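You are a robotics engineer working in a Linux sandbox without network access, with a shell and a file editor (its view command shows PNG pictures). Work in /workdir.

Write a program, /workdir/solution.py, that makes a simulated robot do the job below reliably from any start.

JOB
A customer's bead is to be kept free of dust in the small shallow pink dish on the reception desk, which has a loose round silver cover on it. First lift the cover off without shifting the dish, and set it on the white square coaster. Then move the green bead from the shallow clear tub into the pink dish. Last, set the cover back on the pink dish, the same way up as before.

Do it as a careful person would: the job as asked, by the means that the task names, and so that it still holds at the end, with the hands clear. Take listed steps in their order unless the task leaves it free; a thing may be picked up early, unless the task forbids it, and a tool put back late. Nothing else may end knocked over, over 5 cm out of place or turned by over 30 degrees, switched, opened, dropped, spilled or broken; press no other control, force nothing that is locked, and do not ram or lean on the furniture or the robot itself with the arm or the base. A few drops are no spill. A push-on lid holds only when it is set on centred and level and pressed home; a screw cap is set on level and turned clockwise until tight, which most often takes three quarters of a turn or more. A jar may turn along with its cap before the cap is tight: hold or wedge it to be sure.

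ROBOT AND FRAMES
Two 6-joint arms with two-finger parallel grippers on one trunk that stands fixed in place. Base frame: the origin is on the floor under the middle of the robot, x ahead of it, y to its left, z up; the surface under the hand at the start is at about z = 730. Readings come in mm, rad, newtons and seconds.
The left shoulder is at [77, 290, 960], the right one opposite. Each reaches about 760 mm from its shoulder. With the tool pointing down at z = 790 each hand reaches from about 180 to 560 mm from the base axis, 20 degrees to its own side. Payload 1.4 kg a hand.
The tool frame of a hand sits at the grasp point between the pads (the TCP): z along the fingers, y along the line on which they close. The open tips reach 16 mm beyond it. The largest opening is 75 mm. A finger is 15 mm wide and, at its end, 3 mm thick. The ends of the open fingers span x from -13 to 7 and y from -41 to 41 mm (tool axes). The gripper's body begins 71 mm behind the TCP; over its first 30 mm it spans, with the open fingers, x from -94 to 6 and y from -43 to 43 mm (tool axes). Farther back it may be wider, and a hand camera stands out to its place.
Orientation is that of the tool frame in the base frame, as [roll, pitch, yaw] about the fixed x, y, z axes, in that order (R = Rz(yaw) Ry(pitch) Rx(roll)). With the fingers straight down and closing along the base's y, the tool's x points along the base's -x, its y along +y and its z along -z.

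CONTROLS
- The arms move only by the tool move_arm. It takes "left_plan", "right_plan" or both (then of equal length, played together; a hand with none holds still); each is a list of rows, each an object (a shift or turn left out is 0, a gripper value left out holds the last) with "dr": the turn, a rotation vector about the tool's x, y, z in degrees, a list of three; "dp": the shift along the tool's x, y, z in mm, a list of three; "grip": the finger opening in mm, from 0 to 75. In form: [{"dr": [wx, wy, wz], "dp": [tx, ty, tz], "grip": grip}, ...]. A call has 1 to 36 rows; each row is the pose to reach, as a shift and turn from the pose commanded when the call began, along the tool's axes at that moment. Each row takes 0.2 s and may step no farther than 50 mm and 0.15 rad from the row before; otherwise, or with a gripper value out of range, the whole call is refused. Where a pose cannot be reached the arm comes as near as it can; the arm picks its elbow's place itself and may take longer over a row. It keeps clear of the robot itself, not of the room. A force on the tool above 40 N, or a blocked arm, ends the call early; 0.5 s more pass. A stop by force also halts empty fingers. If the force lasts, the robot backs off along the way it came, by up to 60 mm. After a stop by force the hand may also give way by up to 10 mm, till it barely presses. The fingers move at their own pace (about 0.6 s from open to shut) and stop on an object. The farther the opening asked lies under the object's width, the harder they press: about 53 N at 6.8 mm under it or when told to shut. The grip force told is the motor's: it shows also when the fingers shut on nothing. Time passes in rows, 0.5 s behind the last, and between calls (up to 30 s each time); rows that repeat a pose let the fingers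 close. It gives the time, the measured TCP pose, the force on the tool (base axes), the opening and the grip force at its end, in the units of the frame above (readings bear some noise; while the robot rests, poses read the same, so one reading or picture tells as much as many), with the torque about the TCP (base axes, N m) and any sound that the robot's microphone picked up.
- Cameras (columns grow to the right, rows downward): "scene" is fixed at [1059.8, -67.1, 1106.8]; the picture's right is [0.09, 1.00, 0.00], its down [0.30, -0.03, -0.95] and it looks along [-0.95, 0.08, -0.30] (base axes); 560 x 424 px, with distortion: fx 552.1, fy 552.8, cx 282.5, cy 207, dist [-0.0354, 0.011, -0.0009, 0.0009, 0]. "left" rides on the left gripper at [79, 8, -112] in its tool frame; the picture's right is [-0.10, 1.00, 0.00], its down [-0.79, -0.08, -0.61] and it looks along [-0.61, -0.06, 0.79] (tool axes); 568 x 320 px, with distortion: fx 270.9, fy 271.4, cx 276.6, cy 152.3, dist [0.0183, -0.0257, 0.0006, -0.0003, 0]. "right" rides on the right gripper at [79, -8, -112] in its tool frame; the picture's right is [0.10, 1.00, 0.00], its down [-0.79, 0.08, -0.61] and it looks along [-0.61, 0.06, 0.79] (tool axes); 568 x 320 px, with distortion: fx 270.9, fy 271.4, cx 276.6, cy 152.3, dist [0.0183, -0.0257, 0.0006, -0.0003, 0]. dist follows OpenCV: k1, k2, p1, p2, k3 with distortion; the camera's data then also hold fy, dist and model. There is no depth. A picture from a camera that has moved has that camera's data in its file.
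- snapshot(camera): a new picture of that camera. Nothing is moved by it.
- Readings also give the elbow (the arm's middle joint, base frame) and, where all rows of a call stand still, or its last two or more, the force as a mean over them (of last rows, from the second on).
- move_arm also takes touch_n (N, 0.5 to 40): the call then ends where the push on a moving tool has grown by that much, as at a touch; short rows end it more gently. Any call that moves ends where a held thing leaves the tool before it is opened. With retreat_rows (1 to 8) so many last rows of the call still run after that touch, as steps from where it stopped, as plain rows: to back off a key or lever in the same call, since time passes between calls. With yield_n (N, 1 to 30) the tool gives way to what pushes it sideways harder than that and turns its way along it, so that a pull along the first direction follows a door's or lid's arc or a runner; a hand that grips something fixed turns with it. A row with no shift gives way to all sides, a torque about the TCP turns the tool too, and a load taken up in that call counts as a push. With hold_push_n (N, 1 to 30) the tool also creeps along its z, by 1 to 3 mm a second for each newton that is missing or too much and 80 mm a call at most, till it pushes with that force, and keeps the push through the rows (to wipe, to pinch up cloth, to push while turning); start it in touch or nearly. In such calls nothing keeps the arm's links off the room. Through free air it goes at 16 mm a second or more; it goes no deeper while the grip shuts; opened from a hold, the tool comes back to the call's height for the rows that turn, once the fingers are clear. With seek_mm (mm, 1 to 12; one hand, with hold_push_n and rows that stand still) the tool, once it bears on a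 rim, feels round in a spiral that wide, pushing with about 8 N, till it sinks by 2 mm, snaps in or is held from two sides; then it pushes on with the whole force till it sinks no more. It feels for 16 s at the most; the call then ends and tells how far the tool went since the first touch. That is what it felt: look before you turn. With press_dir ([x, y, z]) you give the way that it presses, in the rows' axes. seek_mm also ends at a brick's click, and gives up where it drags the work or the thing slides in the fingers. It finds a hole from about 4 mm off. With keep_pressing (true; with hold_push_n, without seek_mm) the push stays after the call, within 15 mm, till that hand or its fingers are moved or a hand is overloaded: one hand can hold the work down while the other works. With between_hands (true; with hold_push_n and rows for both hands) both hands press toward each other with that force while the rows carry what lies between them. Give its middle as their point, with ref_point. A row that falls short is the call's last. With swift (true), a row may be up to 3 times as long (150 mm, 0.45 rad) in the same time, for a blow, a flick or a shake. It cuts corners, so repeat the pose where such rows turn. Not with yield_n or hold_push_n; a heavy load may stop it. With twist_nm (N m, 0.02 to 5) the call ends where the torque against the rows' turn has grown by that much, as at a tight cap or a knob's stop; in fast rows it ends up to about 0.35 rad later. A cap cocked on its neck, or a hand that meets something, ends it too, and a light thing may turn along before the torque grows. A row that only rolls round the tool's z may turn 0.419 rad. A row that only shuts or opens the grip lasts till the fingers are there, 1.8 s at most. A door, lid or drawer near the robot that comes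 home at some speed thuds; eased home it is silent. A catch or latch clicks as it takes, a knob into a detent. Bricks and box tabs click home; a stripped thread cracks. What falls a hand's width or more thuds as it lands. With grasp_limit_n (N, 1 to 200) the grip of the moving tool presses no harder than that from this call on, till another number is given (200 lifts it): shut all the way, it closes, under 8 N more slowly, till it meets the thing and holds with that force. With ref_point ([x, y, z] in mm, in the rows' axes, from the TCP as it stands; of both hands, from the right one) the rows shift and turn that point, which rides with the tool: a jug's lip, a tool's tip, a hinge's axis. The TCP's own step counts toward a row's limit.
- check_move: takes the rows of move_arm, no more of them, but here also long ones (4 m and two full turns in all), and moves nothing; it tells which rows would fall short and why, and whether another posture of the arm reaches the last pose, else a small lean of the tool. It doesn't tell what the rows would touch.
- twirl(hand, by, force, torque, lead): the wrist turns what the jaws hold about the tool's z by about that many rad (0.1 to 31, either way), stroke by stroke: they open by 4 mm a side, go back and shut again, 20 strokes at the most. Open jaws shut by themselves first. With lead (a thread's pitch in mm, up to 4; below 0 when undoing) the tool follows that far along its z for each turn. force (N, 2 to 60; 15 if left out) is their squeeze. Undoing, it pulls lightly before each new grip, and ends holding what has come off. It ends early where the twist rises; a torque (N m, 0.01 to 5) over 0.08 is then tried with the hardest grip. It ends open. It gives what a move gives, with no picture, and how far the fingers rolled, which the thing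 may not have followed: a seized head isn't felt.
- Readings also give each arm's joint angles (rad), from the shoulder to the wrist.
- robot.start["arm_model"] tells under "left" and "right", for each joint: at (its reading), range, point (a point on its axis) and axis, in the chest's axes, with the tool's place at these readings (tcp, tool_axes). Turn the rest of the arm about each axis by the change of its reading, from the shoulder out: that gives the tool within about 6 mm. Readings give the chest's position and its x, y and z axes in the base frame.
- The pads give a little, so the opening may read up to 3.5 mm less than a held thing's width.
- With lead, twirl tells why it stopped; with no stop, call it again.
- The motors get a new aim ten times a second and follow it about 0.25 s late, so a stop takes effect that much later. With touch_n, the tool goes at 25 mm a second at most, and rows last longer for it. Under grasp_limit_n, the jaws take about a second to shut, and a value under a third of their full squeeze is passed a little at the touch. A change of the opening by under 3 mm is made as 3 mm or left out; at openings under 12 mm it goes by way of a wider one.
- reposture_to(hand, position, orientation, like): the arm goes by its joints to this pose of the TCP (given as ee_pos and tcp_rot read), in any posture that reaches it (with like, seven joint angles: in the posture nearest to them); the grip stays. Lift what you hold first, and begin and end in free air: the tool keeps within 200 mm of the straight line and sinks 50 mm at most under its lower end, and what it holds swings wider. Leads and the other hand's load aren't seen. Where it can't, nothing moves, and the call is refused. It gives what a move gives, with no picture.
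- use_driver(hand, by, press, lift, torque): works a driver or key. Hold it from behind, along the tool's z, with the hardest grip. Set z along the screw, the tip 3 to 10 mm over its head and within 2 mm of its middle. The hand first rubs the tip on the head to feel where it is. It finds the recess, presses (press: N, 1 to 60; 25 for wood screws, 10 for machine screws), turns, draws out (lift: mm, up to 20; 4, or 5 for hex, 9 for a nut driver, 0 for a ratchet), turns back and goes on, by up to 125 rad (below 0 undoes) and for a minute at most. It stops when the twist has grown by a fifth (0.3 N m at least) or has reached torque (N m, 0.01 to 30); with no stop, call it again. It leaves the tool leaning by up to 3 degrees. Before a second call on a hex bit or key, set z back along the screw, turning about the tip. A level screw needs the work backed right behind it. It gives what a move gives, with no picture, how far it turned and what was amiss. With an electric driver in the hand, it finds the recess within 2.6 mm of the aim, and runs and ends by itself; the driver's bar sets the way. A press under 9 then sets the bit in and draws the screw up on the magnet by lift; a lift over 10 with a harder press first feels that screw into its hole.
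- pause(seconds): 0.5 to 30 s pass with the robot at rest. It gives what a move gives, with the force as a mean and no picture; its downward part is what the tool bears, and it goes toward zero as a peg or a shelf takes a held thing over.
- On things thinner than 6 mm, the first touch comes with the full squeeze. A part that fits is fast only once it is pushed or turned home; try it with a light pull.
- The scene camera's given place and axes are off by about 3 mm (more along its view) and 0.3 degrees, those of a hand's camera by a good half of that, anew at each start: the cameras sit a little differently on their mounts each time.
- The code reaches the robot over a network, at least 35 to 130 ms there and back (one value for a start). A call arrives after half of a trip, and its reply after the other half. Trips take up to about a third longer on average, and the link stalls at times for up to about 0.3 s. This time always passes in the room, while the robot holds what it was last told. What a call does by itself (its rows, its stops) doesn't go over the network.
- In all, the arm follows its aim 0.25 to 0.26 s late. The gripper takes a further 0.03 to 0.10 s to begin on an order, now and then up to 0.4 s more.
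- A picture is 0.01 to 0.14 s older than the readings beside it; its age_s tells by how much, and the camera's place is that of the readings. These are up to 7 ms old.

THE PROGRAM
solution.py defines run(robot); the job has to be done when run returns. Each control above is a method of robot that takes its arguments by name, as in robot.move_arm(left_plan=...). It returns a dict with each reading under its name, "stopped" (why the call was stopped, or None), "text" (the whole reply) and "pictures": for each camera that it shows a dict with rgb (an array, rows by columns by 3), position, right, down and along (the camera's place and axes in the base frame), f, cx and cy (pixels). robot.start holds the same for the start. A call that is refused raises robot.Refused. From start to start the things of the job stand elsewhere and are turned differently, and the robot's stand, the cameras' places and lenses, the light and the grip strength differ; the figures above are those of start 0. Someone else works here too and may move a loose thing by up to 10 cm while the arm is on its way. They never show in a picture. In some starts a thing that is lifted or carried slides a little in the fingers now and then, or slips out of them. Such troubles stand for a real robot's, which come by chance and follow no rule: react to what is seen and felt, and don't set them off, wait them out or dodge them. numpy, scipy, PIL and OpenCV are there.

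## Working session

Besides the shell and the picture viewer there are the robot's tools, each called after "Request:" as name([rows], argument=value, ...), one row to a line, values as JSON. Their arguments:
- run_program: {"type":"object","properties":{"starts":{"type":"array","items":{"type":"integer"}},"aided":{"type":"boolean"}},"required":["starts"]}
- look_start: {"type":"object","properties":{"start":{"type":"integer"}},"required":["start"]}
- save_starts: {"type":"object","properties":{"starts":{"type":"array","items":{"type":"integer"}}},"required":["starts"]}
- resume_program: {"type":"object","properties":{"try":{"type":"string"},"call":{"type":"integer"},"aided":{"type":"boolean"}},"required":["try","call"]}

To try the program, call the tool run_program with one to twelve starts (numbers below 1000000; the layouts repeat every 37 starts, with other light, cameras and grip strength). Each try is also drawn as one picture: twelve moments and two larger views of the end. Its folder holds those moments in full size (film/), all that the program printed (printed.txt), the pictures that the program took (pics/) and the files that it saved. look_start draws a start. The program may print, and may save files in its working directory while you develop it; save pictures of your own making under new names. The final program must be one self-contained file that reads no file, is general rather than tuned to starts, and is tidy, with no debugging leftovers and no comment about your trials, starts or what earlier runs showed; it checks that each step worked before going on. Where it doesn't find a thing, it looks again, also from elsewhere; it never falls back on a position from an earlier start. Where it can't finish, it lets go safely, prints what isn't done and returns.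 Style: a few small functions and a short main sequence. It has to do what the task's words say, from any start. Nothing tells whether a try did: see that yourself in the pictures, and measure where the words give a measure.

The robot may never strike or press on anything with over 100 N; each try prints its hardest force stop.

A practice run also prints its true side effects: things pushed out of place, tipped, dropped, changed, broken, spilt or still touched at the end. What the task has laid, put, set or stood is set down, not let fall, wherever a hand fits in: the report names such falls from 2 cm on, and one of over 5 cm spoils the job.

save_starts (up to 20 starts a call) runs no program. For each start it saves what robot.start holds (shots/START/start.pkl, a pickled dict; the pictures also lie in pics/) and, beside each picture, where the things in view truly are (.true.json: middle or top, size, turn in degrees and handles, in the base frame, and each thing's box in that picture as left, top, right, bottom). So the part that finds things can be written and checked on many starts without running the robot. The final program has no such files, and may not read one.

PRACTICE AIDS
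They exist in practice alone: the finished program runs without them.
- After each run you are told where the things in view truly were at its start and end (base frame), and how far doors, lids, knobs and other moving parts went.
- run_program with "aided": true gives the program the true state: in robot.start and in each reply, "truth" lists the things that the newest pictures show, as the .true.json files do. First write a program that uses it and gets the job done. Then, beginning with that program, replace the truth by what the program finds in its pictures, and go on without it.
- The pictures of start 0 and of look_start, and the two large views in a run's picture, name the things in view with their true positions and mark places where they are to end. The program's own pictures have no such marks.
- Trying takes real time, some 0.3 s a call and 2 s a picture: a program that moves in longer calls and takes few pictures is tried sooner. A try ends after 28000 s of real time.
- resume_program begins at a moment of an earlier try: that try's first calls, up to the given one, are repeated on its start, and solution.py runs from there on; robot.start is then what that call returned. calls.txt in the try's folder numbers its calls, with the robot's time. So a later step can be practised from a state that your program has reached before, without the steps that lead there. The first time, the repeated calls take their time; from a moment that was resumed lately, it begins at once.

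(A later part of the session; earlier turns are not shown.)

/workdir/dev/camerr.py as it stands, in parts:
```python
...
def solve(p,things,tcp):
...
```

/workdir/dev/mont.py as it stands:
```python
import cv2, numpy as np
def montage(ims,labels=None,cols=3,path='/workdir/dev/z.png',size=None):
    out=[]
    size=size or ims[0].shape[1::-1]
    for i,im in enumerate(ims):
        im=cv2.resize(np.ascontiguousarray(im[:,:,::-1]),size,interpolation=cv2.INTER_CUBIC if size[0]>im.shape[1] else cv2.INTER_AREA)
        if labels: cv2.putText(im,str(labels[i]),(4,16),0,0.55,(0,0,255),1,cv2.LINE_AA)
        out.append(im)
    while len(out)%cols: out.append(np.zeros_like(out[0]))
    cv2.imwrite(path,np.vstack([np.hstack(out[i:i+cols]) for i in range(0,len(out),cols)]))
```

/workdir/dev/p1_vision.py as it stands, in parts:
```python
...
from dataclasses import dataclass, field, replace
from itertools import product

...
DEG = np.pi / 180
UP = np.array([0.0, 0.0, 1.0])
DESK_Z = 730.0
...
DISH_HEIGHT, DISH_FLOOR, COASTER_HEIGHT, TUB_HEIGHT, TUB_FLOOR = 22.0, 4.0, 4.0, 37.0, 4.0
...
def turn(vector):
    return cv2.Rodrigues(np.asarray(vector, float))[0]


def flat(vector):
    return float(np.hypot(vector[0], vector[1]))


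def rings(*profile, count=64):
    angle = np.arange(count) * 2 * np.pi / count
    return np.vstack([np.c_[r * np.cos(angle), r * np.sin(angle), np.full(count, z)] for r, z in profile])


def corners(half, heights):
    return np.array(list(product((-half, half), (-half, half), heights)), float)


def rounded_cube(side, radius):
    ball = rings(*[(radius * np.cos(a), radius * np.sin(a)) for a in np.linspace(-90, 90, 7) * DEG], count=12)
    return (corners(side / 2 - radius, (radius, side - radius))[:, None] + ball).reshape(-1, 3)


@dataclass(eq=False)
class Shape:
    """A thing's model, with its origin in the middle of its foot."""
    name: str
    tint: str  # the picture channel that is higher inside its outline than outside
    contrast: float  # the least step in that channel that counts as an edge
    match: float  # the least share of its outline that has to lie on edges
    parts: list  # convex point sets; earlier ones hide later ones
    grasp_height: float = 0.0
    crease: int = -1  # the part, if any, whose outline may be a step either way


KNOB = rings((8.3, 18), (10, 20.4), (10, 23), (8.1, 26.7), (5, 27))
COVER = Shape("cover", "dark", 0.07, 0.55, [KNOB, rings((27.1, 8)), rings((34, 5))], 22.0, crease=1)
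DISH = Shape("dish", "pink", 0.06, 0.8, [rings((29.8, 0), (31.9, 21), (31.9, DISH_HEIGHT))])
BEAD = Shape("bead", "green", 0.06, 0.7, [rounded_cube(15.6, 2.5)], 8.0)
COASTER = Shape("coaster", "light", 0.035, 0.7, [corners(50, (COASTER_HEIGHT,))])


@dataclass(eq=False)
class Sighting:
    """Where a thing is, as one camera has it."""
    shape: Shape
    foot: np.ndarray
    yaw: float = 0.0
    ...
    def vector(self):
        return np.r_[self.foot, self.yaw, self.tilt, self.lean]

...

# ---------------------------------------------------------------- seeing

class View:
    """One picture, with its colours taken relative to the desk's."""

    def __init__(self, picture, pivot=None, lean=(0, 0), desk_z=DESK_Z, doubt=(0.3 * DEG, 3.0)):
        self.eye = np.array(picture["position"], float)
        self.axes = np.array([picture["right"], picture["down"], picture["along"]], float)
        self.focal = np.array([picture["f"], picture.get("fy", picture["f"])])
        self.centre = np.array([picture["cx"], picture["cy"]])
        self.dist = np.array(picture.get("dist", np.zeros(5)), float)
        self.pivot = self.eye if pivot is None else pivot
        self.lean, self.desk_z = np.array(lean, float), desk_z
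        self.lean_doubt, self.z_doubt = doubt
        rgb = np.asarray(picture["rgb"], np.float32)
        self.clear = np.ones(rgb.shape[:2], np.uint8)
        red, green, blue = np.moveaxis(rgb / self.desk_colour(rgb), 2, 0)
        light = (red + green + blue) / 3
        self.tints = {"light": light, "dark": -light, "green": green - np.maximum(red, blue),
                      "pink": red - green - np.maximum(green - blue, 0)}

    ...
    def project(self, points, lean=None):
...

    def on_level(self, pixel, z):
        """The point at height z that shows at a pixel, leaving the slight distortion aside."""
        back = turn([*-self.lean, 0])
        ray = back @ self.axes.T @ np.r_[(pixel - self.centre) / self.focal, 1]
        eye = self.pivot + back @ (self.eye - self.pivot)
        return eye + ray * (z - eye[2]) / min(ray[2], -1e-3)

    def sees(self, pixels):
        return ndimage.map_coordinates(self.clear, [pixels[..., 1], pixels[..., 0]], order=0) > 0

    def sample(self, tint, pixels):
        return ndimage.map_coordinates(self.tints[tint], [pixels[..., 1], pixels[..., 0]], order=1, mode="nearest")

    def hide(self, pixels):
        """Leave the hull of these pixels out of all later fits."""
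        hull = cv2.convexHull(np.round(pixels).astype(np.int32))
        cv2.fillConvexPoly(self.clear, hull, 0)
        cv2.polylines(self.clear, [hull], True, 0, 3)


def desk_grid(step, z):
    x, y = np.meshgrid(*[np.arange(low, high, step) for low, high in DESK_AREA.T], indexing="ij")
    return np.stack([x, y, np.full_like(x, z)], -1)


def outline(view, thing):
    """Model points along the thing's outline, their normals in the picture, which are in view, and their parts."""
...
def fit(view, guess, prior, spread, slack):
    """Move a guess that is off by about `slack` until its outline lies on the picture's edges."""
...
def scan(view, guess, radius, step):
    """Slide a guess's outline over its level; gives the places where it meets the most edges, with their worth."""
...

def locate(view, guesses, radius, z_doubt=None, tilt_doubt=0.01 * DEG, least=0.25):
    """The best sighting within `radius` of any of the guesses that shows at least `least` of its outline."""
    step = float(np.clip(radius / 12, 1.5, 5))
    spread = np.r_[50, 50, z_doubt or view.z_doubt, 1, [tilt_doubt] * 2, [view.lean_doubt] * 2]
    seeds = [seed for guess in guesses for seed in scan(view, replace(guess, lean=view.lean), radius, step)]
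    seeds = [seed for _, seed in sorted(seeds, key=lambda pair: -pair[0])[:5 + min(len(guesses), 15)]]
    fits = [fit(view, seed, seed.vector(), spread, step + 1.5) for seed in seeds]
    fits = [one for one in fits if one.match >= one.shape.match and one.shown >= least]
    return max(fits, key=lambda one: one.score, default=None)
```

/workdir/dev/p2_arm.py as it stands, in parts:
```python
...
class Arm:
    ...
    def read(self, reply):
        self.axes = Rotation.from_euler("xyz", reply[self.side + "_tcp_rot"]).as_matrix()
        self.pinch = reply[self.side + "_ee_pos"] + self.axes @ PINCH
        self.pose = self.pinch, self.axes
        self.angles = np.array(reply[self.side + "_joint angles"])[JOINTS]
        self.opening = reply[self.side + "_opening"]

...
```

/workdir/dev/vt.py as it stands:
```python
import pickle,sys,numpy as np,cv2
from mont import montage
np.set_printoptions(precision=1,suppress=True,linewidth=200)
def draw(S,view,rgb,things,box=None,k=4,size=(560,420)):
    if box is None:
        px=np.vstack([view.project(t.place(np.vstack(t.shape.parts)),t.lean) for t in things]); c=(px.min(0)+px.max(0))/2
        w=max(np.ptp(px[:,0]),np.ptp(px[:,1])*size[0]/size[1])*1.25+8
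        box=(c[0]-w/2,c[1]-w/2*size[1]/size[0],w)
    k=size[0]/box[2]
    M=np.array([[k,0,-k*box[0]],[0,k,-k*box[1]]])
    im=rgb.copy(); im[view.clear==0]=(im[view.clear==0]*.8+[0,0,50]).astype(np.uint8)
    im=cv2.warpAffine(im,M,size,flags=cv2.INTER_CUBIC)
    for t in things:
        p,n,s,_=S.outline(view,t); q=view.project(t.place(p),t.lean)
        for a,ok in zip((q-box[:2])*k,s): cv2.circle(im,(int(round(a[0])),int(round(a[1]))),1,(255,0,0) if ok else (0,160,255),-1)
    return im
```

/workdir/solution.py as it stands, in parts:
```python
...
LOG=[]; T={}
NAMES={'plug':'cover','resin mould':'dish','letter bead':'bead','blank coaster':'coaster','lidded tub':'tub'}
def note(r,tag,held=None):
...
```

```bash
cd /workdir/dev; cp p1_vision.py old_p1.py; cp p2_arm.py old_p2.py
python3 - <<'E'
s=open('p1_vision.py').read()
a=s.index('@dataclass(eq=False)\nclass Shape'); b=s.index('@dataclass(eq=False)\nclass Sighting')
s=s[:a]+'''@dataclass(eq=False)
class Shape:
    """A thing's model, with its origin in the middle of its foot."""
    name: str
    tint: str  # the picture channel that is higher inside its outline than outside
    contrast: float  # the least step in that channel that counts as an edge
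    match: float  # the least share of its outline that has to lie on edges
    parts: list  # convex point sets; earlier ones hide later ones
    crease: int = -1  # the part, if any, whose outline may be a step either way
    yaws: tuple = (0,)  # turns, in degrees, at which it is sought
    rests: tuple = (0,)  # heights over the desk at which it is sought
    grasp_height: float = 0.0


KNOB = rings((8.3, 18), (10, 20.4), (10, 23), (8.1, 26.7), (5, 27))
COVER = Shape("cover", "dark", 0.07, 0.58, [KNOB, rings((27.1, 8)), rings((34, 5))], crease=1,
              rests=(COASTER_HEIGHT, DISH_HEIGHT), grasp_height=22.0)
BEAD = Shape("bead", "green", 0.06, 0.7, [rounded_cube(15.6, 2.5)], yaws=(-30, 0, 30), rests=(TUB_FLOOR,),
             grasp_height=11.5)
DISH = Shape("dish", "pink", 0.06, 0.8, [rings((29.8, 0), (31.9, 21), (31.9, DISH_HEIGHT))])
COASTER = Shape("coaster", "light", 0.035, 0.7, [corners(50, (COASTER_HEIGHT,))], yaws=tuple(range(0, 90, 10)))


'''+s[b:]
s=s.replace('''"green": green - np.maximum(red, blue),
                      "pink": red - green - np.maximum(green - blue, 0)}''','''"green": np.maximum(green - np.maximum(red, blue), 0),
                      "pink": np.maximum(red - green - np.maximum(green - blue, 0), 0)}''')
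a=s.index('def locate(')
s=s[:a]+'''def locate(view, guesses, radius, tilt_doubt=0.01 * DEG, least=0.25):
    """The best sighting within `radius` of any of the guesses that shows at least `least` of its outline."""
    step = float(np.clip(radius / 12, 1.5, 5))
    spread = np.r_[50, 50, view.z_doubt, 1, [tilt_doubt] * 2, [view.lean_doubt] * 2]
    rises = np.linspace(-2, 2, 2 * round(view.z_doubt / step) + 3)[1:-1] * view.z_doubt
    guesses = [replace(guess, lean=view.lean) for guess in guesses]
    seeds = [(worth, seed, guess) for guess in guesses for rise in rises
             for worth, seed in scan(view, replace(guess, foot=guess.foot + rise * UP), radius, step)]
    seeds = sorted(seeds, key=lambda seed: -seed[0])[:8 + min(len(guesses), 15)]
    fits = [fit(view, seed, np.r_[seed.foot[:2], guess.vector()[2:]], spread, step + 1.5) for _, seed, guess in seeds]
    fits = [one for one in fits if one.match >= one.shape.match and one.shown >= least]
    return max(fits, key=lambda one: one.score, default=None)


def lying(shape, foot):
    """The ways in which a thing may lie at a place on the desk."""
    return [Sighting(shape, foot + rest * UP, yaw * DEG) for rest in shape.rests for yaw in shape.yaws]


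def locate_anywhere(view, shape):
    spots = desk_grid(120, view.desk_z).reshape(-1, 3) + [60, 60, 0]
    spots = [spot for spot in spots if view.sees(view.project(spot + corners(40, (0,)))).any()]
    return locate(view, [guess for spot in spots for guess in lying(shape, spot)], 60, least=0.4)
'''
open('p1_vision.py','w').write(s)
E
cat > t4.py <<'E'
from vt import *
from p1_vision import *
import json,glob,time
from multiprocessing import Pool
SH={'plug':COVER,'resin mould':DISH,'letter bead':BEAD,'blank coaster':COASTER}
def one(s):
    d=pickle.load(open(f'../shots/{s}/start.pkl','rb')); T={}
    for f in glob.glob(f'../shots/{s}/pics/*.true.json'):
        j=json.load(open(f))
        for t in (j if isinstance(j,list) else j['things']): T[t['name']]=t
    v=View(d['pictures']['scene']); out=f'{s:2d}'
    for n,sh in SH.items():
        t0=time.time(); f=locate_anywhere(v,sh); t=np.r_[T[n]['centre'][:2],T[n]['foot_top_z'][0]]
        out+=' | %s '%sh.name+('None' if f is None else '%s m%.2f s%.2f'%(np.round(f.foot-t).astype(int),f.match,f.shown))+' %.0fs'%(time.time()-t0)
    return out
if __name__=='__main__':
    for o in Pool(2).imap(one,range(40)): print(o,flush=True)
E
export OMP_NUM_THREADS=1 OPENBLAS_NUM_THREADS=1; time python3 t4.py
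```

```text
 0 | cover [-16   2 -15] m0.75 s0.80 2s | dish None 1s | bead [-2 -1  0] m0.79 s1.00 1s | coaster [-1  0 -2] m1.00 s1.00 5s
 1 | cover [ 4 -3  0] m0.74 s0.83 2s | dish None 1s | bead [ 3 -2  0] m0.83 s1.00 1s | coaster [ 7 -4  0] m1.00 s1.00 6s
 2 | cover [-3 -1  1] m0.78 s0.79 1s | dish None 1s | bead [-6 -1  0] m1.00 s1.00 1s | coaster [-4 -1 -1] m0.88 s1.00 4s
 3 | cover [-24  -5 -15] m0.88 s0.78 1s | dish None 1s | bead [-5 -6  0] m0.83 s1.00 1s | coaster [-1 -5  0] m1.00 s1.00 5s
 4 | cover [ 0 -3  1] m0.77 s0.80 1s | dish None 1s | bead [-3 -5  1] m1.00 s1.00 1s | coaster [-2 -3  0] m1.00 s1.00 4s
 5 | cover [-1  3  0] m0.74 s0.80 1s | dish None 1s | bead [-4  2  0] m0.83 s1.00 1s | coaster [2 3 0] m1.00 s1.00 4s
 6 | cover [-23   1 -16] m0.79 s0.79 2s | dish None 1s | bead [-3  1  0] m0.92 s1.00 1s | coaster [-3  2 -1] m1.00 s1.00 5s
 7 | cover [-18   1 -16] m0.79 s0.79 1s | dish None 1s | bead [-2 -1  0] m0.88 s1.00 1s | coaster [-1  1  0] m1.00 s1.00 5s
 8 | cover [-3  0  1] m0.75 s0.79 1s | dish None 1s | bead [-7 -1  0] m1.00 s1.00 1s | coaster [-3  0 -1] m1.00 s1.00 4s
 9 | cover [6 1 1] m0.69 s0.81 2s | dish None 1s | bead [-4  0  0] m0.92 s1.00 1s | coaster [13 -3  3] m0.99 s1.00 5s
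10 | cover [4 4 0] m0.77 s0.80 1s | dish None 1s | bead [3 5 0] m1.00 s1.00 1s | coaster [ 3  4 -4] m1.00 s1.00 4s
11 | cover [ -2 -10  -1] m0.60 s0.80 1s | dish None 1s | bead [ 2 -7  0] m1.00 s1.00 1s | coaster [ 7 -2  2] m1.00 s1.00 5s
12 | cover [ 4 -4  0] m0.79 s0.80 2s | dish None 1s | bead [ 1 -5  0] m0.92 s1.00 1s | coaster [ 3 -4  0] m0.94 s1.00 5s
13 | cover [-15   4 -15] m0.74 s0.80 1s | dish None 1s | bead [-2 -1  0] m0.88 s1.00 1s | coaster [-1 -1  0] m1.00 s1.00 4s
14 | cover [ 0 -3  0] m0.60 s0.79 1s | dish None 1s | bead [-1 -7  0] m1.00 s1.00 1s | coaster [5 3 1] m0.99 s1.00 5s
15 | cover [-1  1  2] m0.70 s0.80 1s | dish None 1s | bead [-6 -1  0] m0.92 s1.00 1s | coaster [7 1 1] m0.99 s1.00 4s
16 | cover [-10  -8 -15] m0.78 s0.80 1s | dish None 1s | bead [ 6 -4  0] m0.96 s1.00 1s | coaster [ 3 -4 -1] m1.00 s1.00 4s
17 | cover [-6  1  1] m0.79 s0.80 2s | dish None 1s | bead [-16  -3   0] m0.92 s1.00 1s | coaster [-3  1  0] m1.00 s1.00 5s
18 | cover None 1s | dish None 1s | bead [ 0 -2  0] m1.00 s1.00 1s | coaster [ 0 -2 -1] m1.00 s1.00 4s
19 | cover [-2 -1  1] m0.78 s0.80 1s | dish None 1s | bead [-7 -3  0] m0.92 s1.00 1s | coaster [-2  0  0] m1.00 s1.00 5s
20 | cover [-4  1  1] m0.76 s0.78 1s | dish None 1s | bead [-10  -5   0] m0.92 s1.00 1s | coaster [0 2 1] m1.00 s1.00 5s
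21 | cover [-19   4 -15] m0.73 s0.81 1s | dish None 1s | bead [-7  0  0] m0.88 s1.00 1s | coaster [-4  1 -1] m1.00 s1.00 5s
22 | cover None 1s | dish None 1s | bead [1 4 0] m1.00 s1.00 1s | coaster [-3  0 -2] m1.00 s1.00 5s
23 | cover [-14  -7 -16] m0.72 s0.81 1s | dish None 1s | bead [ 1 -3 -1] m0.96 s1.00 1s | coaster [ 2 -1  0] m0.83 s1.00 5s
24 | cover [-30  -1 -15] m0.69 s0.79 1s | dish None 0s | bead [-8 -3  0] m0.96 s1.00 1s | coaster [-1 -1  0] m0.92 s1.00 3s
25 | cover [3 0 1] m0.71 s0.81 1s | dish None 1s | bead [ 0 -1  0] m0.96 s1.00 1s | coaster [ 6 -1  2] m0.99 s1.00 4s
26 | cover [1 4 0] m0.79 s0.82 1s | dish None 1s | bead [-2  2  0] m0.92 s1.00 1s | coaster [ 2  5 -1] m1.00 s1.00 5s
27 | cover [-2 -2  1] m0.79 s0.78 1s | dish None 1s | bead [-7 -5  0] m1.00 s1.00 1s | coaster [ 1 -2  1] m1.00 s1.00 5s
28 | cover [ 4 -1  1] m0.73 s0.81 1s | dish None 1s | bead [ 0 -3  0] m1.00 s1.00 1s | coaster [ 3 -1  0] m1.00 s1.00 4s
29 | cover [2 1 0] m0.74 s0.80 1s | dish None 1s | bead [-2  0  0] m1.00 s1.00 1s | coaster [ 1  2 -1] m1.00 s1.00 4s
30 | cover [-7 -3  0] m0.82 s0.79 1s | dish None 1s | bead [-11  -5   0] m1.00 s1.00 1s | coaster [-7 -3 -2] m1.00 s1.00 4s
31 | cover [-10 -22 -17] m0.63 s0.81 2s | dish None 1s | bead [-5 -2  0] m1.00 s1.00 1s | coaster [-3  0  0] m0.97 s1.00 4s
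32 | cover [ 3  4 -1] m0.77 s0.96 1s | dish None 1s | bead [4 5 0] m1.00 s1.00 1s | coaster [-3  6 -4] m1.00 s1.00 4s
33 | cover None 2s | dish None 1s | bead None 1s | coaster [ 5 -3  1] m1.00 s1.00 5s
34 | cover [-10  -4 -17] m0.63 s0.96 1s | dish None 1s | bead [-1 -2  0] m1.00 s1.00 1s | coaster [3 3 0] m1.00 s1.00 4s
35 | cover [ 0 -3  1] m0.71 s0.79 1s | dish None 1s | bead [-6 -4  0] m0.96 s1.00 1s | coaster [ 0 -2  0] m1.00 s1.00 4s
36 | cover [-4  3  0] m0.75 s0.80 2s | dish None 1s | bead [-6  1  0] m0.88 s1.00 1s | coaster [0 2 1] m1.00 s1.00 5s
37 | cover [-4 -4  0] m0.74 s0.79 1s | dish None 1s | bead [-3 -3  0] m0.96 s1.00 1s | coaster [-7 -5 -1] m0.81 s1.00 4s
38 | cover [-7 -1  2] m0.75 s0.79 1s | dish None 1s | bead [-14  -3   0] m0.96 s1.00 1s | coaster [ 0 -3  2] m0.86 s1.00 5s
39 | cover [3 0 2] m0.72 s0.80 1s | dish None 1s | bead [-4 -2  0] m0.92 s1.00 1s | coaster [ 5 -1  1] m1.00 s1.00 5s
real	2m35.640s
user	5m0.507s
sys	0m3.112s
```

```bash
cd /workdir/dev; python3 - <<'E'
s=open('p1_vision.py').read()
a=s.index('@dataclass(eq=False)\nclass Shape'); b=s.index('# ---------------------------------------------------------------- seeing')
s=s[:a]+'''@dataclass(eq=False)
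class Shape:
    """A thing's model, with its origin in the middle of its foot."""
    name: str
    tint: str  # the picture channel that is higher inside its outline than outside
    contrast: float  # the least step in that channel that counts as an edge
    match: float  # the least share of its outline that has to lie on edges
    parts: list  # convex point sets; earlier ones hide later ones
    crease: int = -1  # the part, if any, whose outline may be a step either way
    yaws: tuple = (0,)  # turns, in degrees, at which it is sought
    rests: tuple = (0,)  # heights over the desk at which it is sought
    sway: float = 1e-4  # how far it may well be tilted
    grasp: tuple = (0, 0)  # height and width at which it is gripped
    seat: tuple = (0, 0)  # heights of the face that takes a thing, and of the rim around that


COVER = Shape("cover", "dark", 0.07, 0.58, crease=1, rests=(COASTER_HEIGHT, DISH_HEIGHT), sway=2 * DEG, grasp=(22, 20),
              parts=[rings((8.3, 18), (10, 20.4), (10, 23), (8.1, 26.7), (5, 27)), rings((27.1, 8)), rings((34, 5))])
BEAD = Shape("bead", "green", 0.06, 0.7, [rounded_cube(15.6, 2.5)], yaws=(-30, 0, 30), rests=(TUB_FLOOR,),
             grasp=(11.5, 15.5))
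DISH = Shape("dish", "pink", 0.06, 0.8, [rings((29.8, 0), (31.9, 21), (31.9, DISH_HEIGHT))])
COASTER = Shape("coaster", "light", 0.035, 0.7, [corners(50, (COASTER_HEIGHT,))], yaws=tuple(range(0, 90, 10)))


@dataclass(eq=False)
class Sighting:
    """Where a thing is, as one camera has it."""
    shape: Shape
    foot: np.ndarray
    spin: np.ndarray = field(default_factory=lambda: np.zeros(3))  # its rotation vector
    lean: np.ndarray = field(default_factory=lambda: np.zeros(2))  # of the camera about x and y, against its reading
    match: float = 0.0  # share of the outline in view that lies on an edge
    shown: float = 0.0  # share of the outline that is in view
    score: float = 0.0

    @property
    def axes(self):
        return turn(self.spin)

    @property
    def tilt(self):
        return np.arccos(min(self.axes[2, 2], 1))

    @property
    def handle(self):
        return self.place(self.shape.grasp[0] * UP)

    def place(self, points):
        return self.foot + points @ self.axes.T

    def vector(self):
        return np.r_[self.foot, self.spin, self.lean]

    def at(self, vector):
        return replace(self, foot=vector[:3], spin=vector[3:6], lean=vector[6:])


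'''+s[b:]
s=s.replace('''    seat: tuple = (0, 0)  # heights of the face that takes a thing, and of the rim around that
''','')
s=s.replace('def locate(view, guesses, radius, tilt_doubt=0.01 * DEG, least=0.25):','def locate(view, guesses, radius, least=0.25):')
s=s.replace("spread = np.r_[50, 50, view.z_doubt, 1, [tilt_doubt] * 2, [view.lean_doubt] * 2]","spread = np.r_[50, 50, view.z_doubt, [guesses[0].shape.sway] * 2, 1, [view.lean_doubt] * 2]")
s=s.replace("Sighting(shape, foot + rest * UP, yaw * DEG)","Sighting(shape, foot + rest * UP, yaw * DEG * UP)")
a=s.index('    def on_level'); b=s.index('    def sees')
s=s[:a]+s[b:]
s=s.replace('''    def hide(self, pixels):
        """Leave the hull of these pixels out of all later fits."""
        hull = cv2.convexHull(np.round(pixels).astype(np.int32))''','''    def hide(self, points, lean=None):
        """Leave what lies behind the hull of these points out of all later fits."""
        hull = cv2.convexHull(np.round(self.project(points, lean)).astype(np.int32))''')
s=s.replace('''    spots = desk_grid(120''','''    spots = desk_grid(120''')
s=s.replace('''def locate(view, guesses, radius, least=0.25):
    """The best sighting within `radius` of any of the guesses that shows at least `least` of its outline."""
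''','''def locate(view, guesses, radius, least=0.25):
    """The best sighting within `radius` of any of the guesses that shows at least `least` of its outline."""
    if not guesses:
        return None
''')
open('p1_vision.py','w').write(s)
E
cat > p2_arm.py <<'E'


# ---------------------------------------------------------------- moving

PINCH = np.array([-2.0, 0.0, 10.0])  # where things are held, in tool axes
JOINTS = [0, 1, 3, 4, 5, 6]
FRICTION = np.array([5, 13, 7, 7, 5, 7]) * 1e-3  # first guess of how far each joint trails its command
LEAST_BEND = 0.75  # of the elbow; a straighter arm can't be steered finely
POSE_UNITS = np.array([1, 1, 1, 200, 200, 200])  # weighs a turn against a shift


class Trouble(Exception):
    """A step did not go as planned."""


def between(start, end):
    """The shift and turn from one pose (point, axes) to another."""
    return np.r_[end[0] - start[0], Rotation.from_matrix(end[1] @ start[1].T).as_rotvec()]


def shifted(pose, change):
    return pose[0] + change[:3], turn(change[3:]) @ pose[1]


def joint_change(jacobian, change):
    slopes = jacobian * POSE_UNITS[:, None]
    return np.linalg.solve(slopes.T @ slopes + 25 * np.eye(6), slopes.T @ (change * POSE_UNITS))


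def tool_axes(heading, pitch):
    """Fingers down, closing across the heading, and pitched forward along it."""
    return turn(heading * UP) @ turn([0, -pitch, 0]) @ np.diag([-1.0, 1.0, -1.0])


class Arm:
    """One arm, moved by the pose of its pinch point."""

    def __init__(self, robot, side):
        self.robot, self.side = robot, side
        self.model = {key: np.array(value) for key, value in robot.start["arm_model"][side].items()}
        self.chest = np.array(robot.start["chest position"])
        self.lag = np.array([-FRICTION, FRICTION])  # of each joint, turning backward and forward
        self.read(robot.start)
        self.aim = self.pose

    @property
    def pose(self):
        return self.pinch, self.axes

    def read(self, reply):
        self.axes = Rotation.from_euler("xyz", reply[self.side + "_tcp_rot"]).as_matrix()
        self.pinch = reply[self.side + "_ee_pos"] + self.axes @ PINCH
        self.angles = np.array(reply[self.side + "_joint angles"])[JOINTS]
        self.opening = reply[self.side + "_opening"]

    def heading(self, point):
        x, y, _ = point - self.chest - self.model["point"][0]
        return np.arctan2(y, x)

    def chain(self, angles):
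        """The pose at these joint angles, and how it changes with each of them."""
        axes, origin, hinges = np.eye(3), self.chest, []
        for joint, angle in zip(JOINTS, angles):
            axis, point = self.model["axis"][joint], self.model["point"][joint]
            hinges.append((axes @ axis, axes @ point + origin))
            swing = turn(axis * (angle - self.model["at"][joint]))
            axes, origin = axes @ swing, origin + axes @ (point - swing @ point)
        pinch = origin + axes @ (self.model["tcp"] + PINCH @ self.model["tool_axes"])
        jacobian = np.array([np.r_[np.cross(axis, pinch - point), axis] for axis, point in hinges]).T
        return (pinch, axes @ self.model["tool_axes"].T), jacobian

    def reaches(self, point, axes):
        low, high = self.model["range"][JOINTS].T + [[0.1], [-0.1]]
        low[2] = LEAST_BEND
        angles = self.model["at"][JOINTS]
        for _ in range(12):
            pose, jacobian = self.chain(angles)
            change = between(pose, (point, axes))
            if np.linalg.norm(change * POSE_UNITS) < 2:
                return True
            swing = joint_change(jacobian, change)
            angles = np.clip(angles + swing / max(1, 2 * abs(swing).max()), low, high)
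        return False

    def trailing(self):
        return np.clip(joint_change(self.chain(self.angles)[1], between(self.pose, self.aim)), -0.05, 0.05)

    def send(self, poses, grip=None, **options):
        """Play commanded poses as the rows of one call."""
        point, axes = last = self.aim
        rows = []
        for pose in poses:
            step = between(last, pose)
            last = shifted(last, step / max(1, np.linalg.norm(step[:3]) / 45, np.linalg.norm(step[3:]) / 0.14))
            rows.append({"dp": (axes.T @ (last[0] - last[1] @ PINCH - point) + PINCH).tolist(),
                         "dr": Rotation.from_matrix(axes.T @ last[1]).as_rotvec(degrees=True).tolist(),
                         **({} if grip is None else {"grip": float(grip)})})
        reply = self.robot.move_arm(**{self.side + "_plan": rows}, **options)
        self.read(reply)
        self.aim = self.pose if reply["stopped"] else last
        if reply["stopped"]:
            raise Trouble(f"the {self.side} arm was stopped ({reply['stopped']})")

    def grip(self, opening, **options):
        self.send([self.aim] * 5, opening, **options)

    def glide(self, point, axes, pace=25.0):
        """Go straight to a pose, with each joint's command leading by as much as its friction takes."""
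        change = between(self.pose, (point, axes))
        count = int(np.clip(np.ceil(max(np.linalg.norm(change[:3]) / pace, np.linalg.norm(change[3:]) / 0.07)), 1, 34))
        before = angles = self.angles
        lead, poses = self.trailing(), []
        for row in range(count):
            jacobian = self.chain(angles)[1]
            swing = joint_change(jacobian, change)
            lead = np.where(swing > 1.5e-3, np.maximum(lead, self.lag[1]),
                            np.where(swing < -1.5e-3, np.minimum(lead, self.lag[0]), lead))
            poses.append(shifted(self.pose, change * (row + 1) / count + jacobian @ lead))
            angles = angles + np.clip(swing / count, -0.3, 0.3)
        self.send(poses + poses[-1:] * 2)
        for joint in np.flatnonzero((self.angles - before) * np.sign(swing) > 5e-3):
            way = int(swing[joint] > 0)
            self.lag[way, joint] += 0.4 * (self.trailing()[joint] - self.lag[way, joint])

    def settle(self, point, axes, tolerance):
        """Come to rest at a pose; the last millimetres are left to the wrist, which sticks least."""
        for _ in range(5):
            miss = between(self.pose, (point, axes))
            if flat(miss) > max(3, tolerance) or abs(miss[2]) > 1.5 * tolerance or np.linalg.norm(miss[3:]) > 2.5 * DEG:
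                self.glide(point, axes, np.clip(np.linalg.norm(miss[:3]) / 8, 1, 12))
            elif flat(miss) > 0.7 * tolerance:
                wrist = self.chain(self.angles)[1][:, 3:5]
                self.glide(*shifted(self.pose, wrist @ np.linalg.solve(wrist[:2], miss[:2])))
            else:
                return
E
cat > t5.py <<'E'
exec(open('p1_vision.py').read()+open('p2_arm.py').read())
import pickle,time
class R: start=pickle.load(open('../shots/0/start.pkl','rb'))
print({k:type(v) for k,v in R.start['arm_model']['left'].items()})
for side,s in(('left',1),('right',-1)):
  a=Arm(R,side); print(between(a.chain(a.angles)[0],a.pose))
  for pitch in (0,10,18,25,32,40,48):
    for hd in (-37,0):
        t=time.time()
        ok=[r for r in range(150,760,10) if a.reaches(np.array([60+r*.8,s*(300-r*.6),765]),tool_axes(s*hd*DEG,pitch*DEG))]
        print(side,pitch,hd,ok[0],ok[-1],len(ok)==(ok[-1]-ok[0])//10+1,'%.0f ms'%((time.time()-t)/.061),end=' | ')
    print()
E
python3 t5.py
```

```text
{'at': <class 'list'>, 'range': <class 'list'>, 'point': <class 'list'>, 'axis': <class 'list'>, 'slides': <class 'list'>, 'tcp': <class 'list'>, 'tool_axes': <class 'list'>}
[ 0.13576233  0.20904393 -0.07217647 -0.00035839  0.00031821  0.00045229]
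left 0 -37 150 470 True 2 ms | left 0 0 150 480 True 2 ms | 
left 10 -37 150 510 True 2 ms | left 10 0 150 510 True 2 ms | 
left 18 -37 160 550 True 2 ms | left 18 0 150 540 True 2 ms | 
left 25 -37 190 580 True 2 ms | left 25 0 170 570 True 2 ms | 
left 32 -37 220 610 True 2 ms | left 32 0 190 590 True 2 ms | 
left 40 -37 260 640 True 2 ms | left 40 0 220 620 True 2 ms | 
left 48 -37 290 670 True 2 ms | left 48 0 240 640 True 2 ms | 
[ 2.81578733e-02  2.32623164e-01 -9.53196582e-02  1.14761354e-03
  4.76589417e-05  5.47607240e-04]
right 0 -37 150 470 True 2 ms | right 0 0 150 480 True 2 ms | 
right 10 -37 150 520 True 2 ms | right 10 0 150 510 True 2 ms | 
right 18 -37 160 550 True 2 ms | right 18 0 150 540 True 2 ms | 
right 25 -37 190 580 True 2 ms | right 25 0 170 570 True 2 ms | 
right 32 -37 220 610 True 2 ms | right 32 0 190 590 True 2 ms | 
right 40 -37 260 640 True 2 ms | right 40 0 220 620 True 2 ms | 
right 48 -37 290 670 True 2 ms | right 48 0 240 640 True 2 ms | 
```

```bash
cd /workdir/dev; python3 - <<'E'
s=open('p1_vision.py').read()
s=s.replace('def locate(view, guesses, radius, least=0.25):','def locate(view, guesses, radius, least=0.25, strictness=1.0):')
s=s.replace('if one.match >= one.shape.match and one.shown >= least]','if one.match >= strictness * one.shape.match and one.shown >= least]')
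s=s.replace('''def flat(vector):''','''def spin_of(axes):
    return Rotation.from_matrix(axes).as_rotvec()


def flat(vector):''')
s=s.replace('''        self.axes = np.array([picture["right"], picture["down"], picture["along"]], float)
''','''        self.axes = camera_axes(picture)
''')
s=s.replace('''class View:
''','''def camera_axes(picture):
    return np.array([picture["right"], picture["down"], picture["along"]], float)


class View:
''')
s+='''

def track(view, thing, radius=18):
    """A thing that is expected close to its last sighting, where it may be largely hidden."""
    return locate(view, [thing], radius, least=0.15, strictness=0.75)


def hide_behind(view, thing):
    skirt = [rings((34, 0))] if thing.shape is COVER else []
    view.hide(thing.place(np.vstack(thing.shape.parts + skirt)), thing.lean)


def holds_bead(view, dish):
    mouth = rings(*[(radius, DISH_HEIGHT - 2) for radius in range(4, 26, 3)], count=40)
    return np.mean(view.sample("green", view.project(dish.place(mouth), dish.lean)) > BEAD.contrast) > 0.04


def covers(view, base, height, tolerance):
    """Whether the cover lies level on the middle of this thing."""
    cover = track(view, Sighting(COVER, base.foot + height * UP), 24)
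    if cover is None:
        return False
    hide_behind(view, cover)
    base = track(view, base)
    if base is None:
        return False
    offset = cover.foot - base.foot - height * UP
    return flat(offset) < tolerance and abs(offset[2]) < 5 and cover.tilt < 7 * DEG
'''
open('p1_vision.py','w').write(s)
s=open('p2_arm.py').read()
s=s.replace("Rotation.from_matrix(end[1] @ start[1].T).as_rotvec()","spin_of(end[1] @ start[1].T)")
s=s.replace("Rotation.from_matrix(axes.T @ last[1]).as_rotvec(degrees=True).tolist()","(spin_of(axes.T @ last[1]) / DEG).tolist()")
open('p2_arm.py','w').write(s)
E
cat > p3_hand.py <<'E'


# ---------------------------------------------------------------- handling

# One finger in tool axes, with y counted from its pad: its tip, and a hull around all of it.
FINGERTIP = np.array([[5.5, 0.15, 14.75], [5.5, 2.95, 14.75], [-5.6, 0.15, 14.75], [-5.6, 2.95, 14.75],
                      [6.5, 0.15, -5.25], [6.5, 5.7, -5.25], [-22.5, 0.15, -5.25], [-22.5, 8, -5.25]])
FINGER = np.vstack([FINGERTIP, [[6, 17, -25], [-45, 36, -45], [6, 32, -71], [6, -1, -71], [-90, -1, -71]]])
PALM = np.array(list(product((6, -94), (-70, 70), (-68, -90))), float)
VIEWPOINT = np.array([23.0, 0.0, -87.0])  # from a thing to where the pinch is for a good view of it, in tool axes
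CARRY_HEIGHT = TUB_HEIGHT + 9  # of a carried thing's foot over the desk
PITCHES = np.arange(18, 50, 3) * DEG  # the farther a place, the more the hand has to pitch to reach it


class Hand(Arm):
    """An arm that grasps and sets down by what its camera shows."""

    def __init__(self, robot, side):
        super().__init__(robot, side)
        self.outward = 1 if side == "left" else -1
        view = View(robot.start["pictures"][side])
        self.camera = (view.eye - self.pinch) @ self.axes, view.axes @ self.axes
        self.mount = self.mount_error(view)
        self.slant = np.zeros(3)  # how the hand leans against its reading, relative to the arm's heading
        self.desk_z = DESK_Z  # the desk's height by this arm's readings
        self.doubt = 3 * DEG, 6.0  # of these two
        self.load = None  # the held thing's shape, foot and axes in tool axes
        self.source = None  # the pose in which it was taken

    def fingers(self, points):
        return [(points + [0, self.opening / 2, 0]) * [1, side, 1] - PINCH for side in (-1, 1)]

    def mount_error(self, view):
        """How far the camera sits from its given place, by where it sees the fingertips."""
        tips = Sighting(Shape("fingertips", "dark", 0.1, 0.35, self.fingers(FINGERTIP)), self.pinch, spin_of(self.axes))
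        seen = fit(view, tips, tips.vector(), np.r_[3, 3, 3, [1e-4] * 5], 5)
        return (self.pinch - seen.foot) @ self.axes * (seen.match > tips.shape.match)

    @property
    def lean(self):
        return (turn(self.heading(self.pinch) * UP) @ self.slant)[:2]

    @property
    def true_axes(self):
        return turn([*-self.lean, 0]) @ self.axes

    def look(self):
        picture = self.robot.snapshot(camera=self.side)["pictures"][self.side]
        self.axes = turn(spin_of(camera_axes(picture).T @ self.camera[1]))
        self.pinch = picture["position"] - self.axes @ self.camera[0]
        picture = dict(picture, position=picture["position"] + self.axes @ self.mount)
        view = View(picture, self.pinch, self.lean, self.desk_z, self.doubt)
        for part in self.fingers(FINGER) + [PALM - PINCH]:
            view.hide(self.pinch + part @ self.axes.T, (0, 0))
        return view

    def learn(self, base):
        """Take the hand's lean and the desk's height from a thing that stands level on the desk."""
        self.slant = turn(-self.heading(self.pinch) * UP) @ np.r_[base.lean, 0]
        self.desk_z, self.doubt = base.foot[2], (1 * DEG, 3.0)

    def park(self):
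        point = np.array([290.0, 250.0 * self.outward, DESK_Z + 200])
        self.glide(point, tool_axes(self.heading(point), 15 * DEG))

    def look_out(self, pitch):
        self.glide(np.array([300.0, 150.0 * self.outward, DESK_Z + 230]), tool_axes(0, pitch))
        view = self.look()
        self.park()
        return view

    def look_at(self, thing):
        point = np.r_[thing.foot[:2], self.desk_z + DISH_HEIGHT]
        for pitch in PITCHES:
            axes = tool_axes(self.heading(point), pitch)
            if self.reaches(point + axes @ VIEWPOINT, axes):
                self.glide(point + axes @ VIEWPOINT, axes)
                if self.opening < 70:
                    self.grip(75)
                return self.look()
        raise Trouble(f"the {thing.shape.name} is out of reach")

    def inspect(self, thing):
        """Go and see a thing from close by; gives the sighting and the view."""
        for _ in range(4):
            view = self.look_at(thing)
            seen = (locate(view, lying(thing.shape, np.r_[thing.foot[:2], self.desk_z]), 42, least=0.6)
                    or locate_anywhere(view, thing.shape))
            if seen is None:
                break
            if flat(seen.foot - thing.foot) < 25:
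                return seen, view
            thing = seen
        raise Trouble(f"the {thing.shape.name} is not where it was")

    def rise(self, least=0):
        """Go straight up until the fingertips, or what they hold, clear all that lies around."""
        lowest = self.carried().foot[2] if self.load else self.pinch[2] - 10
        self.glide(self.pinch + max(self.desk_z + CARRY_HEIGHT - lowest, least) * UP, self.axes, 2.5)

    def hold(self, thing):
        self.load = thing.shape, (thing.foot - self.pinch) @ self.true_axes, self.true_axes.T @ thing.axes

    def carried(self):
        shape, foot, axes = self.load
        return Sighting(shape, self.pinch + self.true_axes @ foot, spin_of(self.true_axes @ axes), self.lean)

    def grips(self, shape):
        return abs(self.opening - shape.grasp[1]) < 3

    def pick(self, thing, axes):
        shape, axes = thing.shape, turn([*self.lean, 0]) @ axes
        self.grip(shape.grasp[1] + 20)
        above = max(22, self.desk_z + CARRY_HEIGHT + 10 - thing.handle[2]) * thing.axes[:, 2]
        for offset, tolerance in ((above, 2.0), (np.zeros(3), 1.0)):
            for slack in (1, 1.3, 1.6, 2, 2.5):
                self.settle(thing.handle + offset, axes, tolerance)
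                before, thing = thing, track(self.look(), thing)
                if thing is None or flat(thing.foot - before.foot) > 15:
                    raise Trouble(f"the {shape.name} is not where it was")
                if np.linalg.norm((thing.handle + offset - self.pinch) @ self.axes / [2, 1, 2]) < tolerance * slack:
                    break
            else:
                raise Trouble(f"the fingers could not be centred on the {shape.name}")
        self.grip(0, grasp_limit_n=30)
        if not self.grips(shape):
            raise Trouble(f"the fingers missed the {shape.name}")
        self.hold(thing)
        self.source = self.pose
        self.rise(10)

    def upright(self, point):
        """Tool axes that hold the load level and head toward a point."""
        load = self.carried()
        axes = turn(np.cross(load.axes[:, 2], UP) / np.sinc(load.tilt / np.pi)) @ self.axes
        return turn((self.heading(point) - np.arctan2(-axes[0, 1], axes[1, 1])) * UP) @ axes

    def carry(self, foot, axes, tolerance):
        point = foot - turn([*-self.lean, 0]) @ axes @ self.load[1]
        if not self.reaches(point, axes):
            raise Trouble(f"the place for the {self.load[0].name} is out of reach")
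        self.settle(point, axes, tolerance)
        if not self.grips(self.load[0]):
            raise Trouble(f"the {self.load[0].name} slipped")

    def set_on(self, base, seat, rim):
        """Set the load on a base, `seat` above its foot; gives the base's sighting, or None if it has gone."""
        axes = self.upright(base.foot)
        self.carry(np.r_[base.foot[:2], self.desk_z + CARRY_HEIGHT], axes, 4)
        for height, tolerance, radius in ((rim + 22, 2.5, 36), (seat + 4, 1.0, 12)):
            for slack in (1, 1.3, 1.6, 2, 2.5):
                self.carry(base.foot + height * UP, axes, tolerance)
                view = self.look()
                load = track(view, self.carried(), 8) or self.carried()
                hide_behind(view, load)
                base = track(view, base, radius)
                self.hold(load)
                if base is None:
                    return None
                miss = base.foot + height * UP - load.foot
                if load.tilt > 4 * DEG * slack:
                    axes = self.upright(base.foot)
                elif np.linalg.norm(miss / [1.3, 1.3, 2.5]) < tolerance * slack:
                    break
            else:
                raise Trouble(f"the {load.shape.name} could not be centred on the {base.shape.name}")
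        self.touch_down(self.pinch + miss - 4 * UP)
        return base

    def touch_down(self, point):
        """Lower the load to where it should touch, press lightly to be sure of that, and let go."""
        self.glide(point, self.axes, 1)
        self.send([(self.aim[0] - depth * UP, self.aim[1]) for depth in (1, 2, 3, 3, 3, 1)])
        self.let_go()

    def let_go(self):
        self.load = None
        if self.opening < 30:
            self.grip(self.opening + 12)
        self.rise(22)

    def recover(self):
        """Put back what is still held, and get clear."""
        if self.load:
            self.grip(0)
        if self.load and self.grips(self.load[0]):
            self.rise()
            point, axes = self.source
            self.settle(np.r_[point[:2], max(self.pinch[2], point[2] + 10)], axes, 2)
            self.settle(point + 4 * UP, axes, 1)
            self.touch_down(point)
        else:
            self.let_go()
E
cat > p4_job.py <<'E'


# ---------------------------------------------------------------- the job

@dataclass
class Step:
    words: str
    shape: Shape
    base: Shape
    seat: float  # height over the base's foot at which the thing comes to lie
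    rim: float  # height of the base

    def done(self, view, base):
        if self.shape is BEAD:
            base = track(view, base)
            return base is not None and holds_bead(view, base)
        return covers(view, base, self.seat, 3.5 if self.base is DISH else 12)


UNCOVER = Step("setting the cover on the coaster", COVER, COASTER, COASTER_HEIGHT, COASTER_HEIGHT)
FILL = Step("moving the bead into the dish", BEAD, DISH, DISH_FLOOR, DISH_HEIGHT)
CLOSE = Step("setting the cover back on the dish", COVER, DISH, DISH_HEIGHT, DISH_HEIGHT)
STEPS = [UNCOVER, FILL, CLOSE]
ROUNDS = 8


def views(robot, hands):
    yield View(robot.snapshot(camera="scene")["pictures"]["scene"])
    for pitch, hand in product((30 * DEG, 10 * DEG), hands):
        yield hand.look_out(pitch)


def search(robot, hands, shape):
    for view in views(robot, hands):
        thing = locate_anywhere(view, shape)
        if thing:
            return thing
    raise Trouble(f"the {shape.name} was not found")


def plan_grasp(hands, thing, base):
    """The hand and tool axes, as steep as can be, with which both the thing and its base are within reach."""
    for pitch in PITCHES:
        for hand in sorted(hands, key=lambda hand: -hand.outward * (thing.foot + base.foot)[1]):
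            heading = hand.heading(thing.foot)
            if thing.shape is BEAD:
                heading += (thing.spin[2] - heading + 45 * DEG) % (90 * DEG) - 45 * DEG
            take, give = tool_axes(heading, pitch), tool_axes(hand.heading(base.foot), pitch)
            ends = (thing.foot, take), (base.foot, give)
            if all(hand.reaches(foot + 60 * UP + 12 * turn(hand.heading(foot) * UP)[0] * [1, -1, 0], axes) for foot, axes in ends):
                return hand, take
    raise Trouble(f"no hand reaches both the {thing.shape.name} and the {base.shape.name}")


def transfer(robot, hands, hand, thing, base, step):
    base, view = hand.inspect(base)
    hand.learn(base)
    if step is CLOSE and not holds_bead(view, base):
        raise Trouble("the bead is not in the dish")
    if step.done(view, base):
        return
    thing, _ = hand.inspect(thing)
    hand.pick(thing, plan_grasp([hand], thing, base)[1])
    for _ in range(3):
        base = hand.set_on(base, step.seat, step.rim)
        if base:
            break
        hand.rise()
        base = search(robot, [other for other in hands if other is not hand], step.base)
    else:
        raise Trouble(f"the {step.base.name} is not where it was")
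    if not step.done(hand.look_at(base), base):
        raise Trouble(f"the {step.shape.name} does not lie as it should")


def attempt(robot, hands, step):
    """Do a step unless it is done already, and get the hands clear; tells whether it is done."""
    hand = None
    try:
        thing, base = search(robot, hands, step.shape), search(robot, hands, step.base)
        hand = plan_grasp(hands, thing, base)[0]
        transfer(robot, hands, hand, thing, base, step)
        return True
    except (Trouble, robot.Refused) as trouble:
        print(f"While {step.words}: {trouble}.")
        if hand:
            hand.recover()
        return False
    finally:
        if hand:
            hand.park()


def run(robot):
    hands = [Hand(robot, side) for side in ("left", "right")]
    for hand in hands:
        hand.park()
    for _ in range(ROUNDS):
        left = list(dropwhile(lambda step: attempt(robot, hands, step), STEPS))
        if not left:
            return print("Done: the bead lies in the dish and the cover is back on it.")
    print("Not done: " + ", ".join(step.words for step in left) + ".")
E
sed -i 's/^from itertools import product/from itertools import dropwhile, product/' p1_vision.py
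cat > p9_debug.py <<'E'


# ---------------------------------------------------------------- development log
import pickle, time, traceback
np.set_printoptions(precision=1, suppress=True, linewidth=220)
NAMES={'plug':'cover','resin mould':'dish','letter bead':'bead','blank coaster':'coaster','lidded tub':'tub'}
LOG=[]; TRUTH={}; STATE={'n':0,'held':None}
def note(r):
    for t in r.get('truth') or []:
        if t['name'] in NAMES:
            n=NAMES[t['name']]; p=np.r_[t['centre'][:2],t['foot_top_z'][0],t['yaw'],t['tilt']]
            if n in TRUTH and np.linalg.norm((p-TRUTH[n])[:3])>1.5: print('      truth',n,TRUTH[n],'->',p)
            TRUTH[n]=p
class Spy:
    def __init__(s,r): s.r=r; s.start=r.start; s.Refused=r.Refused; note(r.start)
    def snapshot(s,**k):
        r=s.r.snapshot(**k); STATE['n']+=1; note(r); print(f"  #{STATE['n']} snapshot",k['camera']); return r
    def move_arm(s,**k):
        r=s.r.move_arm(**k); STATE['n']+=1
        if r['stopped'] or 'sound' in r['text'] or 'thud' in r['text']: print('   REPLY',r['text'][:600].replace('\n',' ; '))
        return r
def wrap(owner,name,show):
    f=getattr(owner,name) if owner else globals()[name]
    def g(*a,**k):
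        out=f(*a,**k); show(out,*a,**k); return out
    if owner: setattr(owner,name,g)
    else: globals()[name]=g
_init=View.__init__
def init(s,picture,*a,**k):
    _init(s,picture,*a,**k); s.entry=dict(n=STATE['n'],pic=picture,args=a,truth=dict(TRUTH),fits=[],clear=s.clear); LOG.append(s.entry)
View.__init__=init
def show_locate(f,view,guesses,radius,**k):
    if not guesses: return
    n=guesses[0].shape.name; g=guesses[0]
    view.entry['fits'].append(dict(name=n,guess=g.vector(),count=len(guesses),radius=radius,fit=None if f is None else f.vector(),match=f and f.match,clear=np.packbits(view.clear)))
    if f is None: print(f'    {n}: none (r{radius})'); return
    print(f'    {n}: {f.foot} spin {f.spin/DEG} lean {f.lean/DEG} m{f.match:.2f} s{f.shown:.2f}', 'handle-pinch %s'%(f.handle-view.pivot) if f.shape.grasp[0] and np.linalg.norm(f.handle-view.pivot)<70 else '', 'err %s'%(f.foot-TRUTH[n][:3]) if n in TRUTH else '')
wrap(None,'locate',show_locate)
wrap(None,'holds_bead',lambda o,*a: print('    holds_bead',o))
wrap(None,'covers',lambda o,*a: print('    covers',o))
wrap(None,'plan_grasp',lambda o,*a: print('  plan',o[0].side,'pitch %.0f'%(np.arccos(-o[1][2,2])/DEG)))
wrap(Arm,'settle',lambda o,a,p,A,t: print(f"  #{STATE['n']} settle miss",p-a.pinch))
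wrap(Arm,'grip',lambda o,a,w,**k: print(f"  #{STATE['n']} grip {w:.0f} ->",a.opening,a.pinch) if w<40 else None)
wrap(Hand,'rise',lambda o,a,*k: print(f"  #{STATE['n']} rise",a.pinch,a.opening))
wrap(Hand,'mount_error',lambda o,a,v: print('mount',a.side,o))
wrap(None,'attempt',lambda o,r,h,s: print('STEP',s.words,o))
_run=run
def run(robot):
    try: _run(Spy(robot))
    except Exception: traceback.print_exc(); print(traceback.format_exc())
    finally:
        for e in LOG: e['clear']=np.packbits(e['clear'])
        pickle.dump(LOG,open('log.pkl','wb'))
E
cat > build.sh <<'E'
#!/bin/bash
cd /workdir/dev
cat p1_vision.py p2_arm.py p3_hand.py p4_job.py > core.py
cat core.py "$@" > ../solution.py
python3 -m py_compile ../solution.py && wc -l core.py
E
chmod +x build.sh; ./build.sh p9_debug.py
cat > t6.py <<'E'
from vt import *
import core as S
from core import *
ims=[]
for s,tag in [(27,'c1_far'),(27,'c1_at'),(27,'p2_hover'),(27,'b_at'),(9,'c1_at'),(9,'pb_hover')]:
    l={l['tag']:l for l in pickle.load(open(f'../runs/006_start{s}/log.pkl','rb'))}[tag]
    class R:
        start=pickle.load(open(f'../shots/{s}/start.pkl','rb'))
        def snapshot(camera): return {'pictures':{camera:l['pic']}}
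    h=Hand(R,l['cam']); h.opening=l['opening']; v=h.look(); print(h.mount,h.pinch-l['pinch'])
    ims.append(draw(S,v,l['pic']['rgb'],[],box=(0,0,568),size=(852,480)))
montage(ims,cols=2)
E
python3 t6.py
```

```text
739 core.py
[-1.1 -0.5 -1.6] [ 0.1 -0.8  0.2]
[-1.1 -0.5 -1.6] [ 0.3 -0.7 -0.1]
[-1.1 -0.5 -1.6] [ 0.3 -0.5  0.3]
[-0.5 -1.   4.3] [ 0.3  0.1 -0.1]
[0.5 1.9 2.9] [ 1.  -0.4  0.9]
[ 1.1 -1.4 -2.1] [0.9 1.3 0.1]
```

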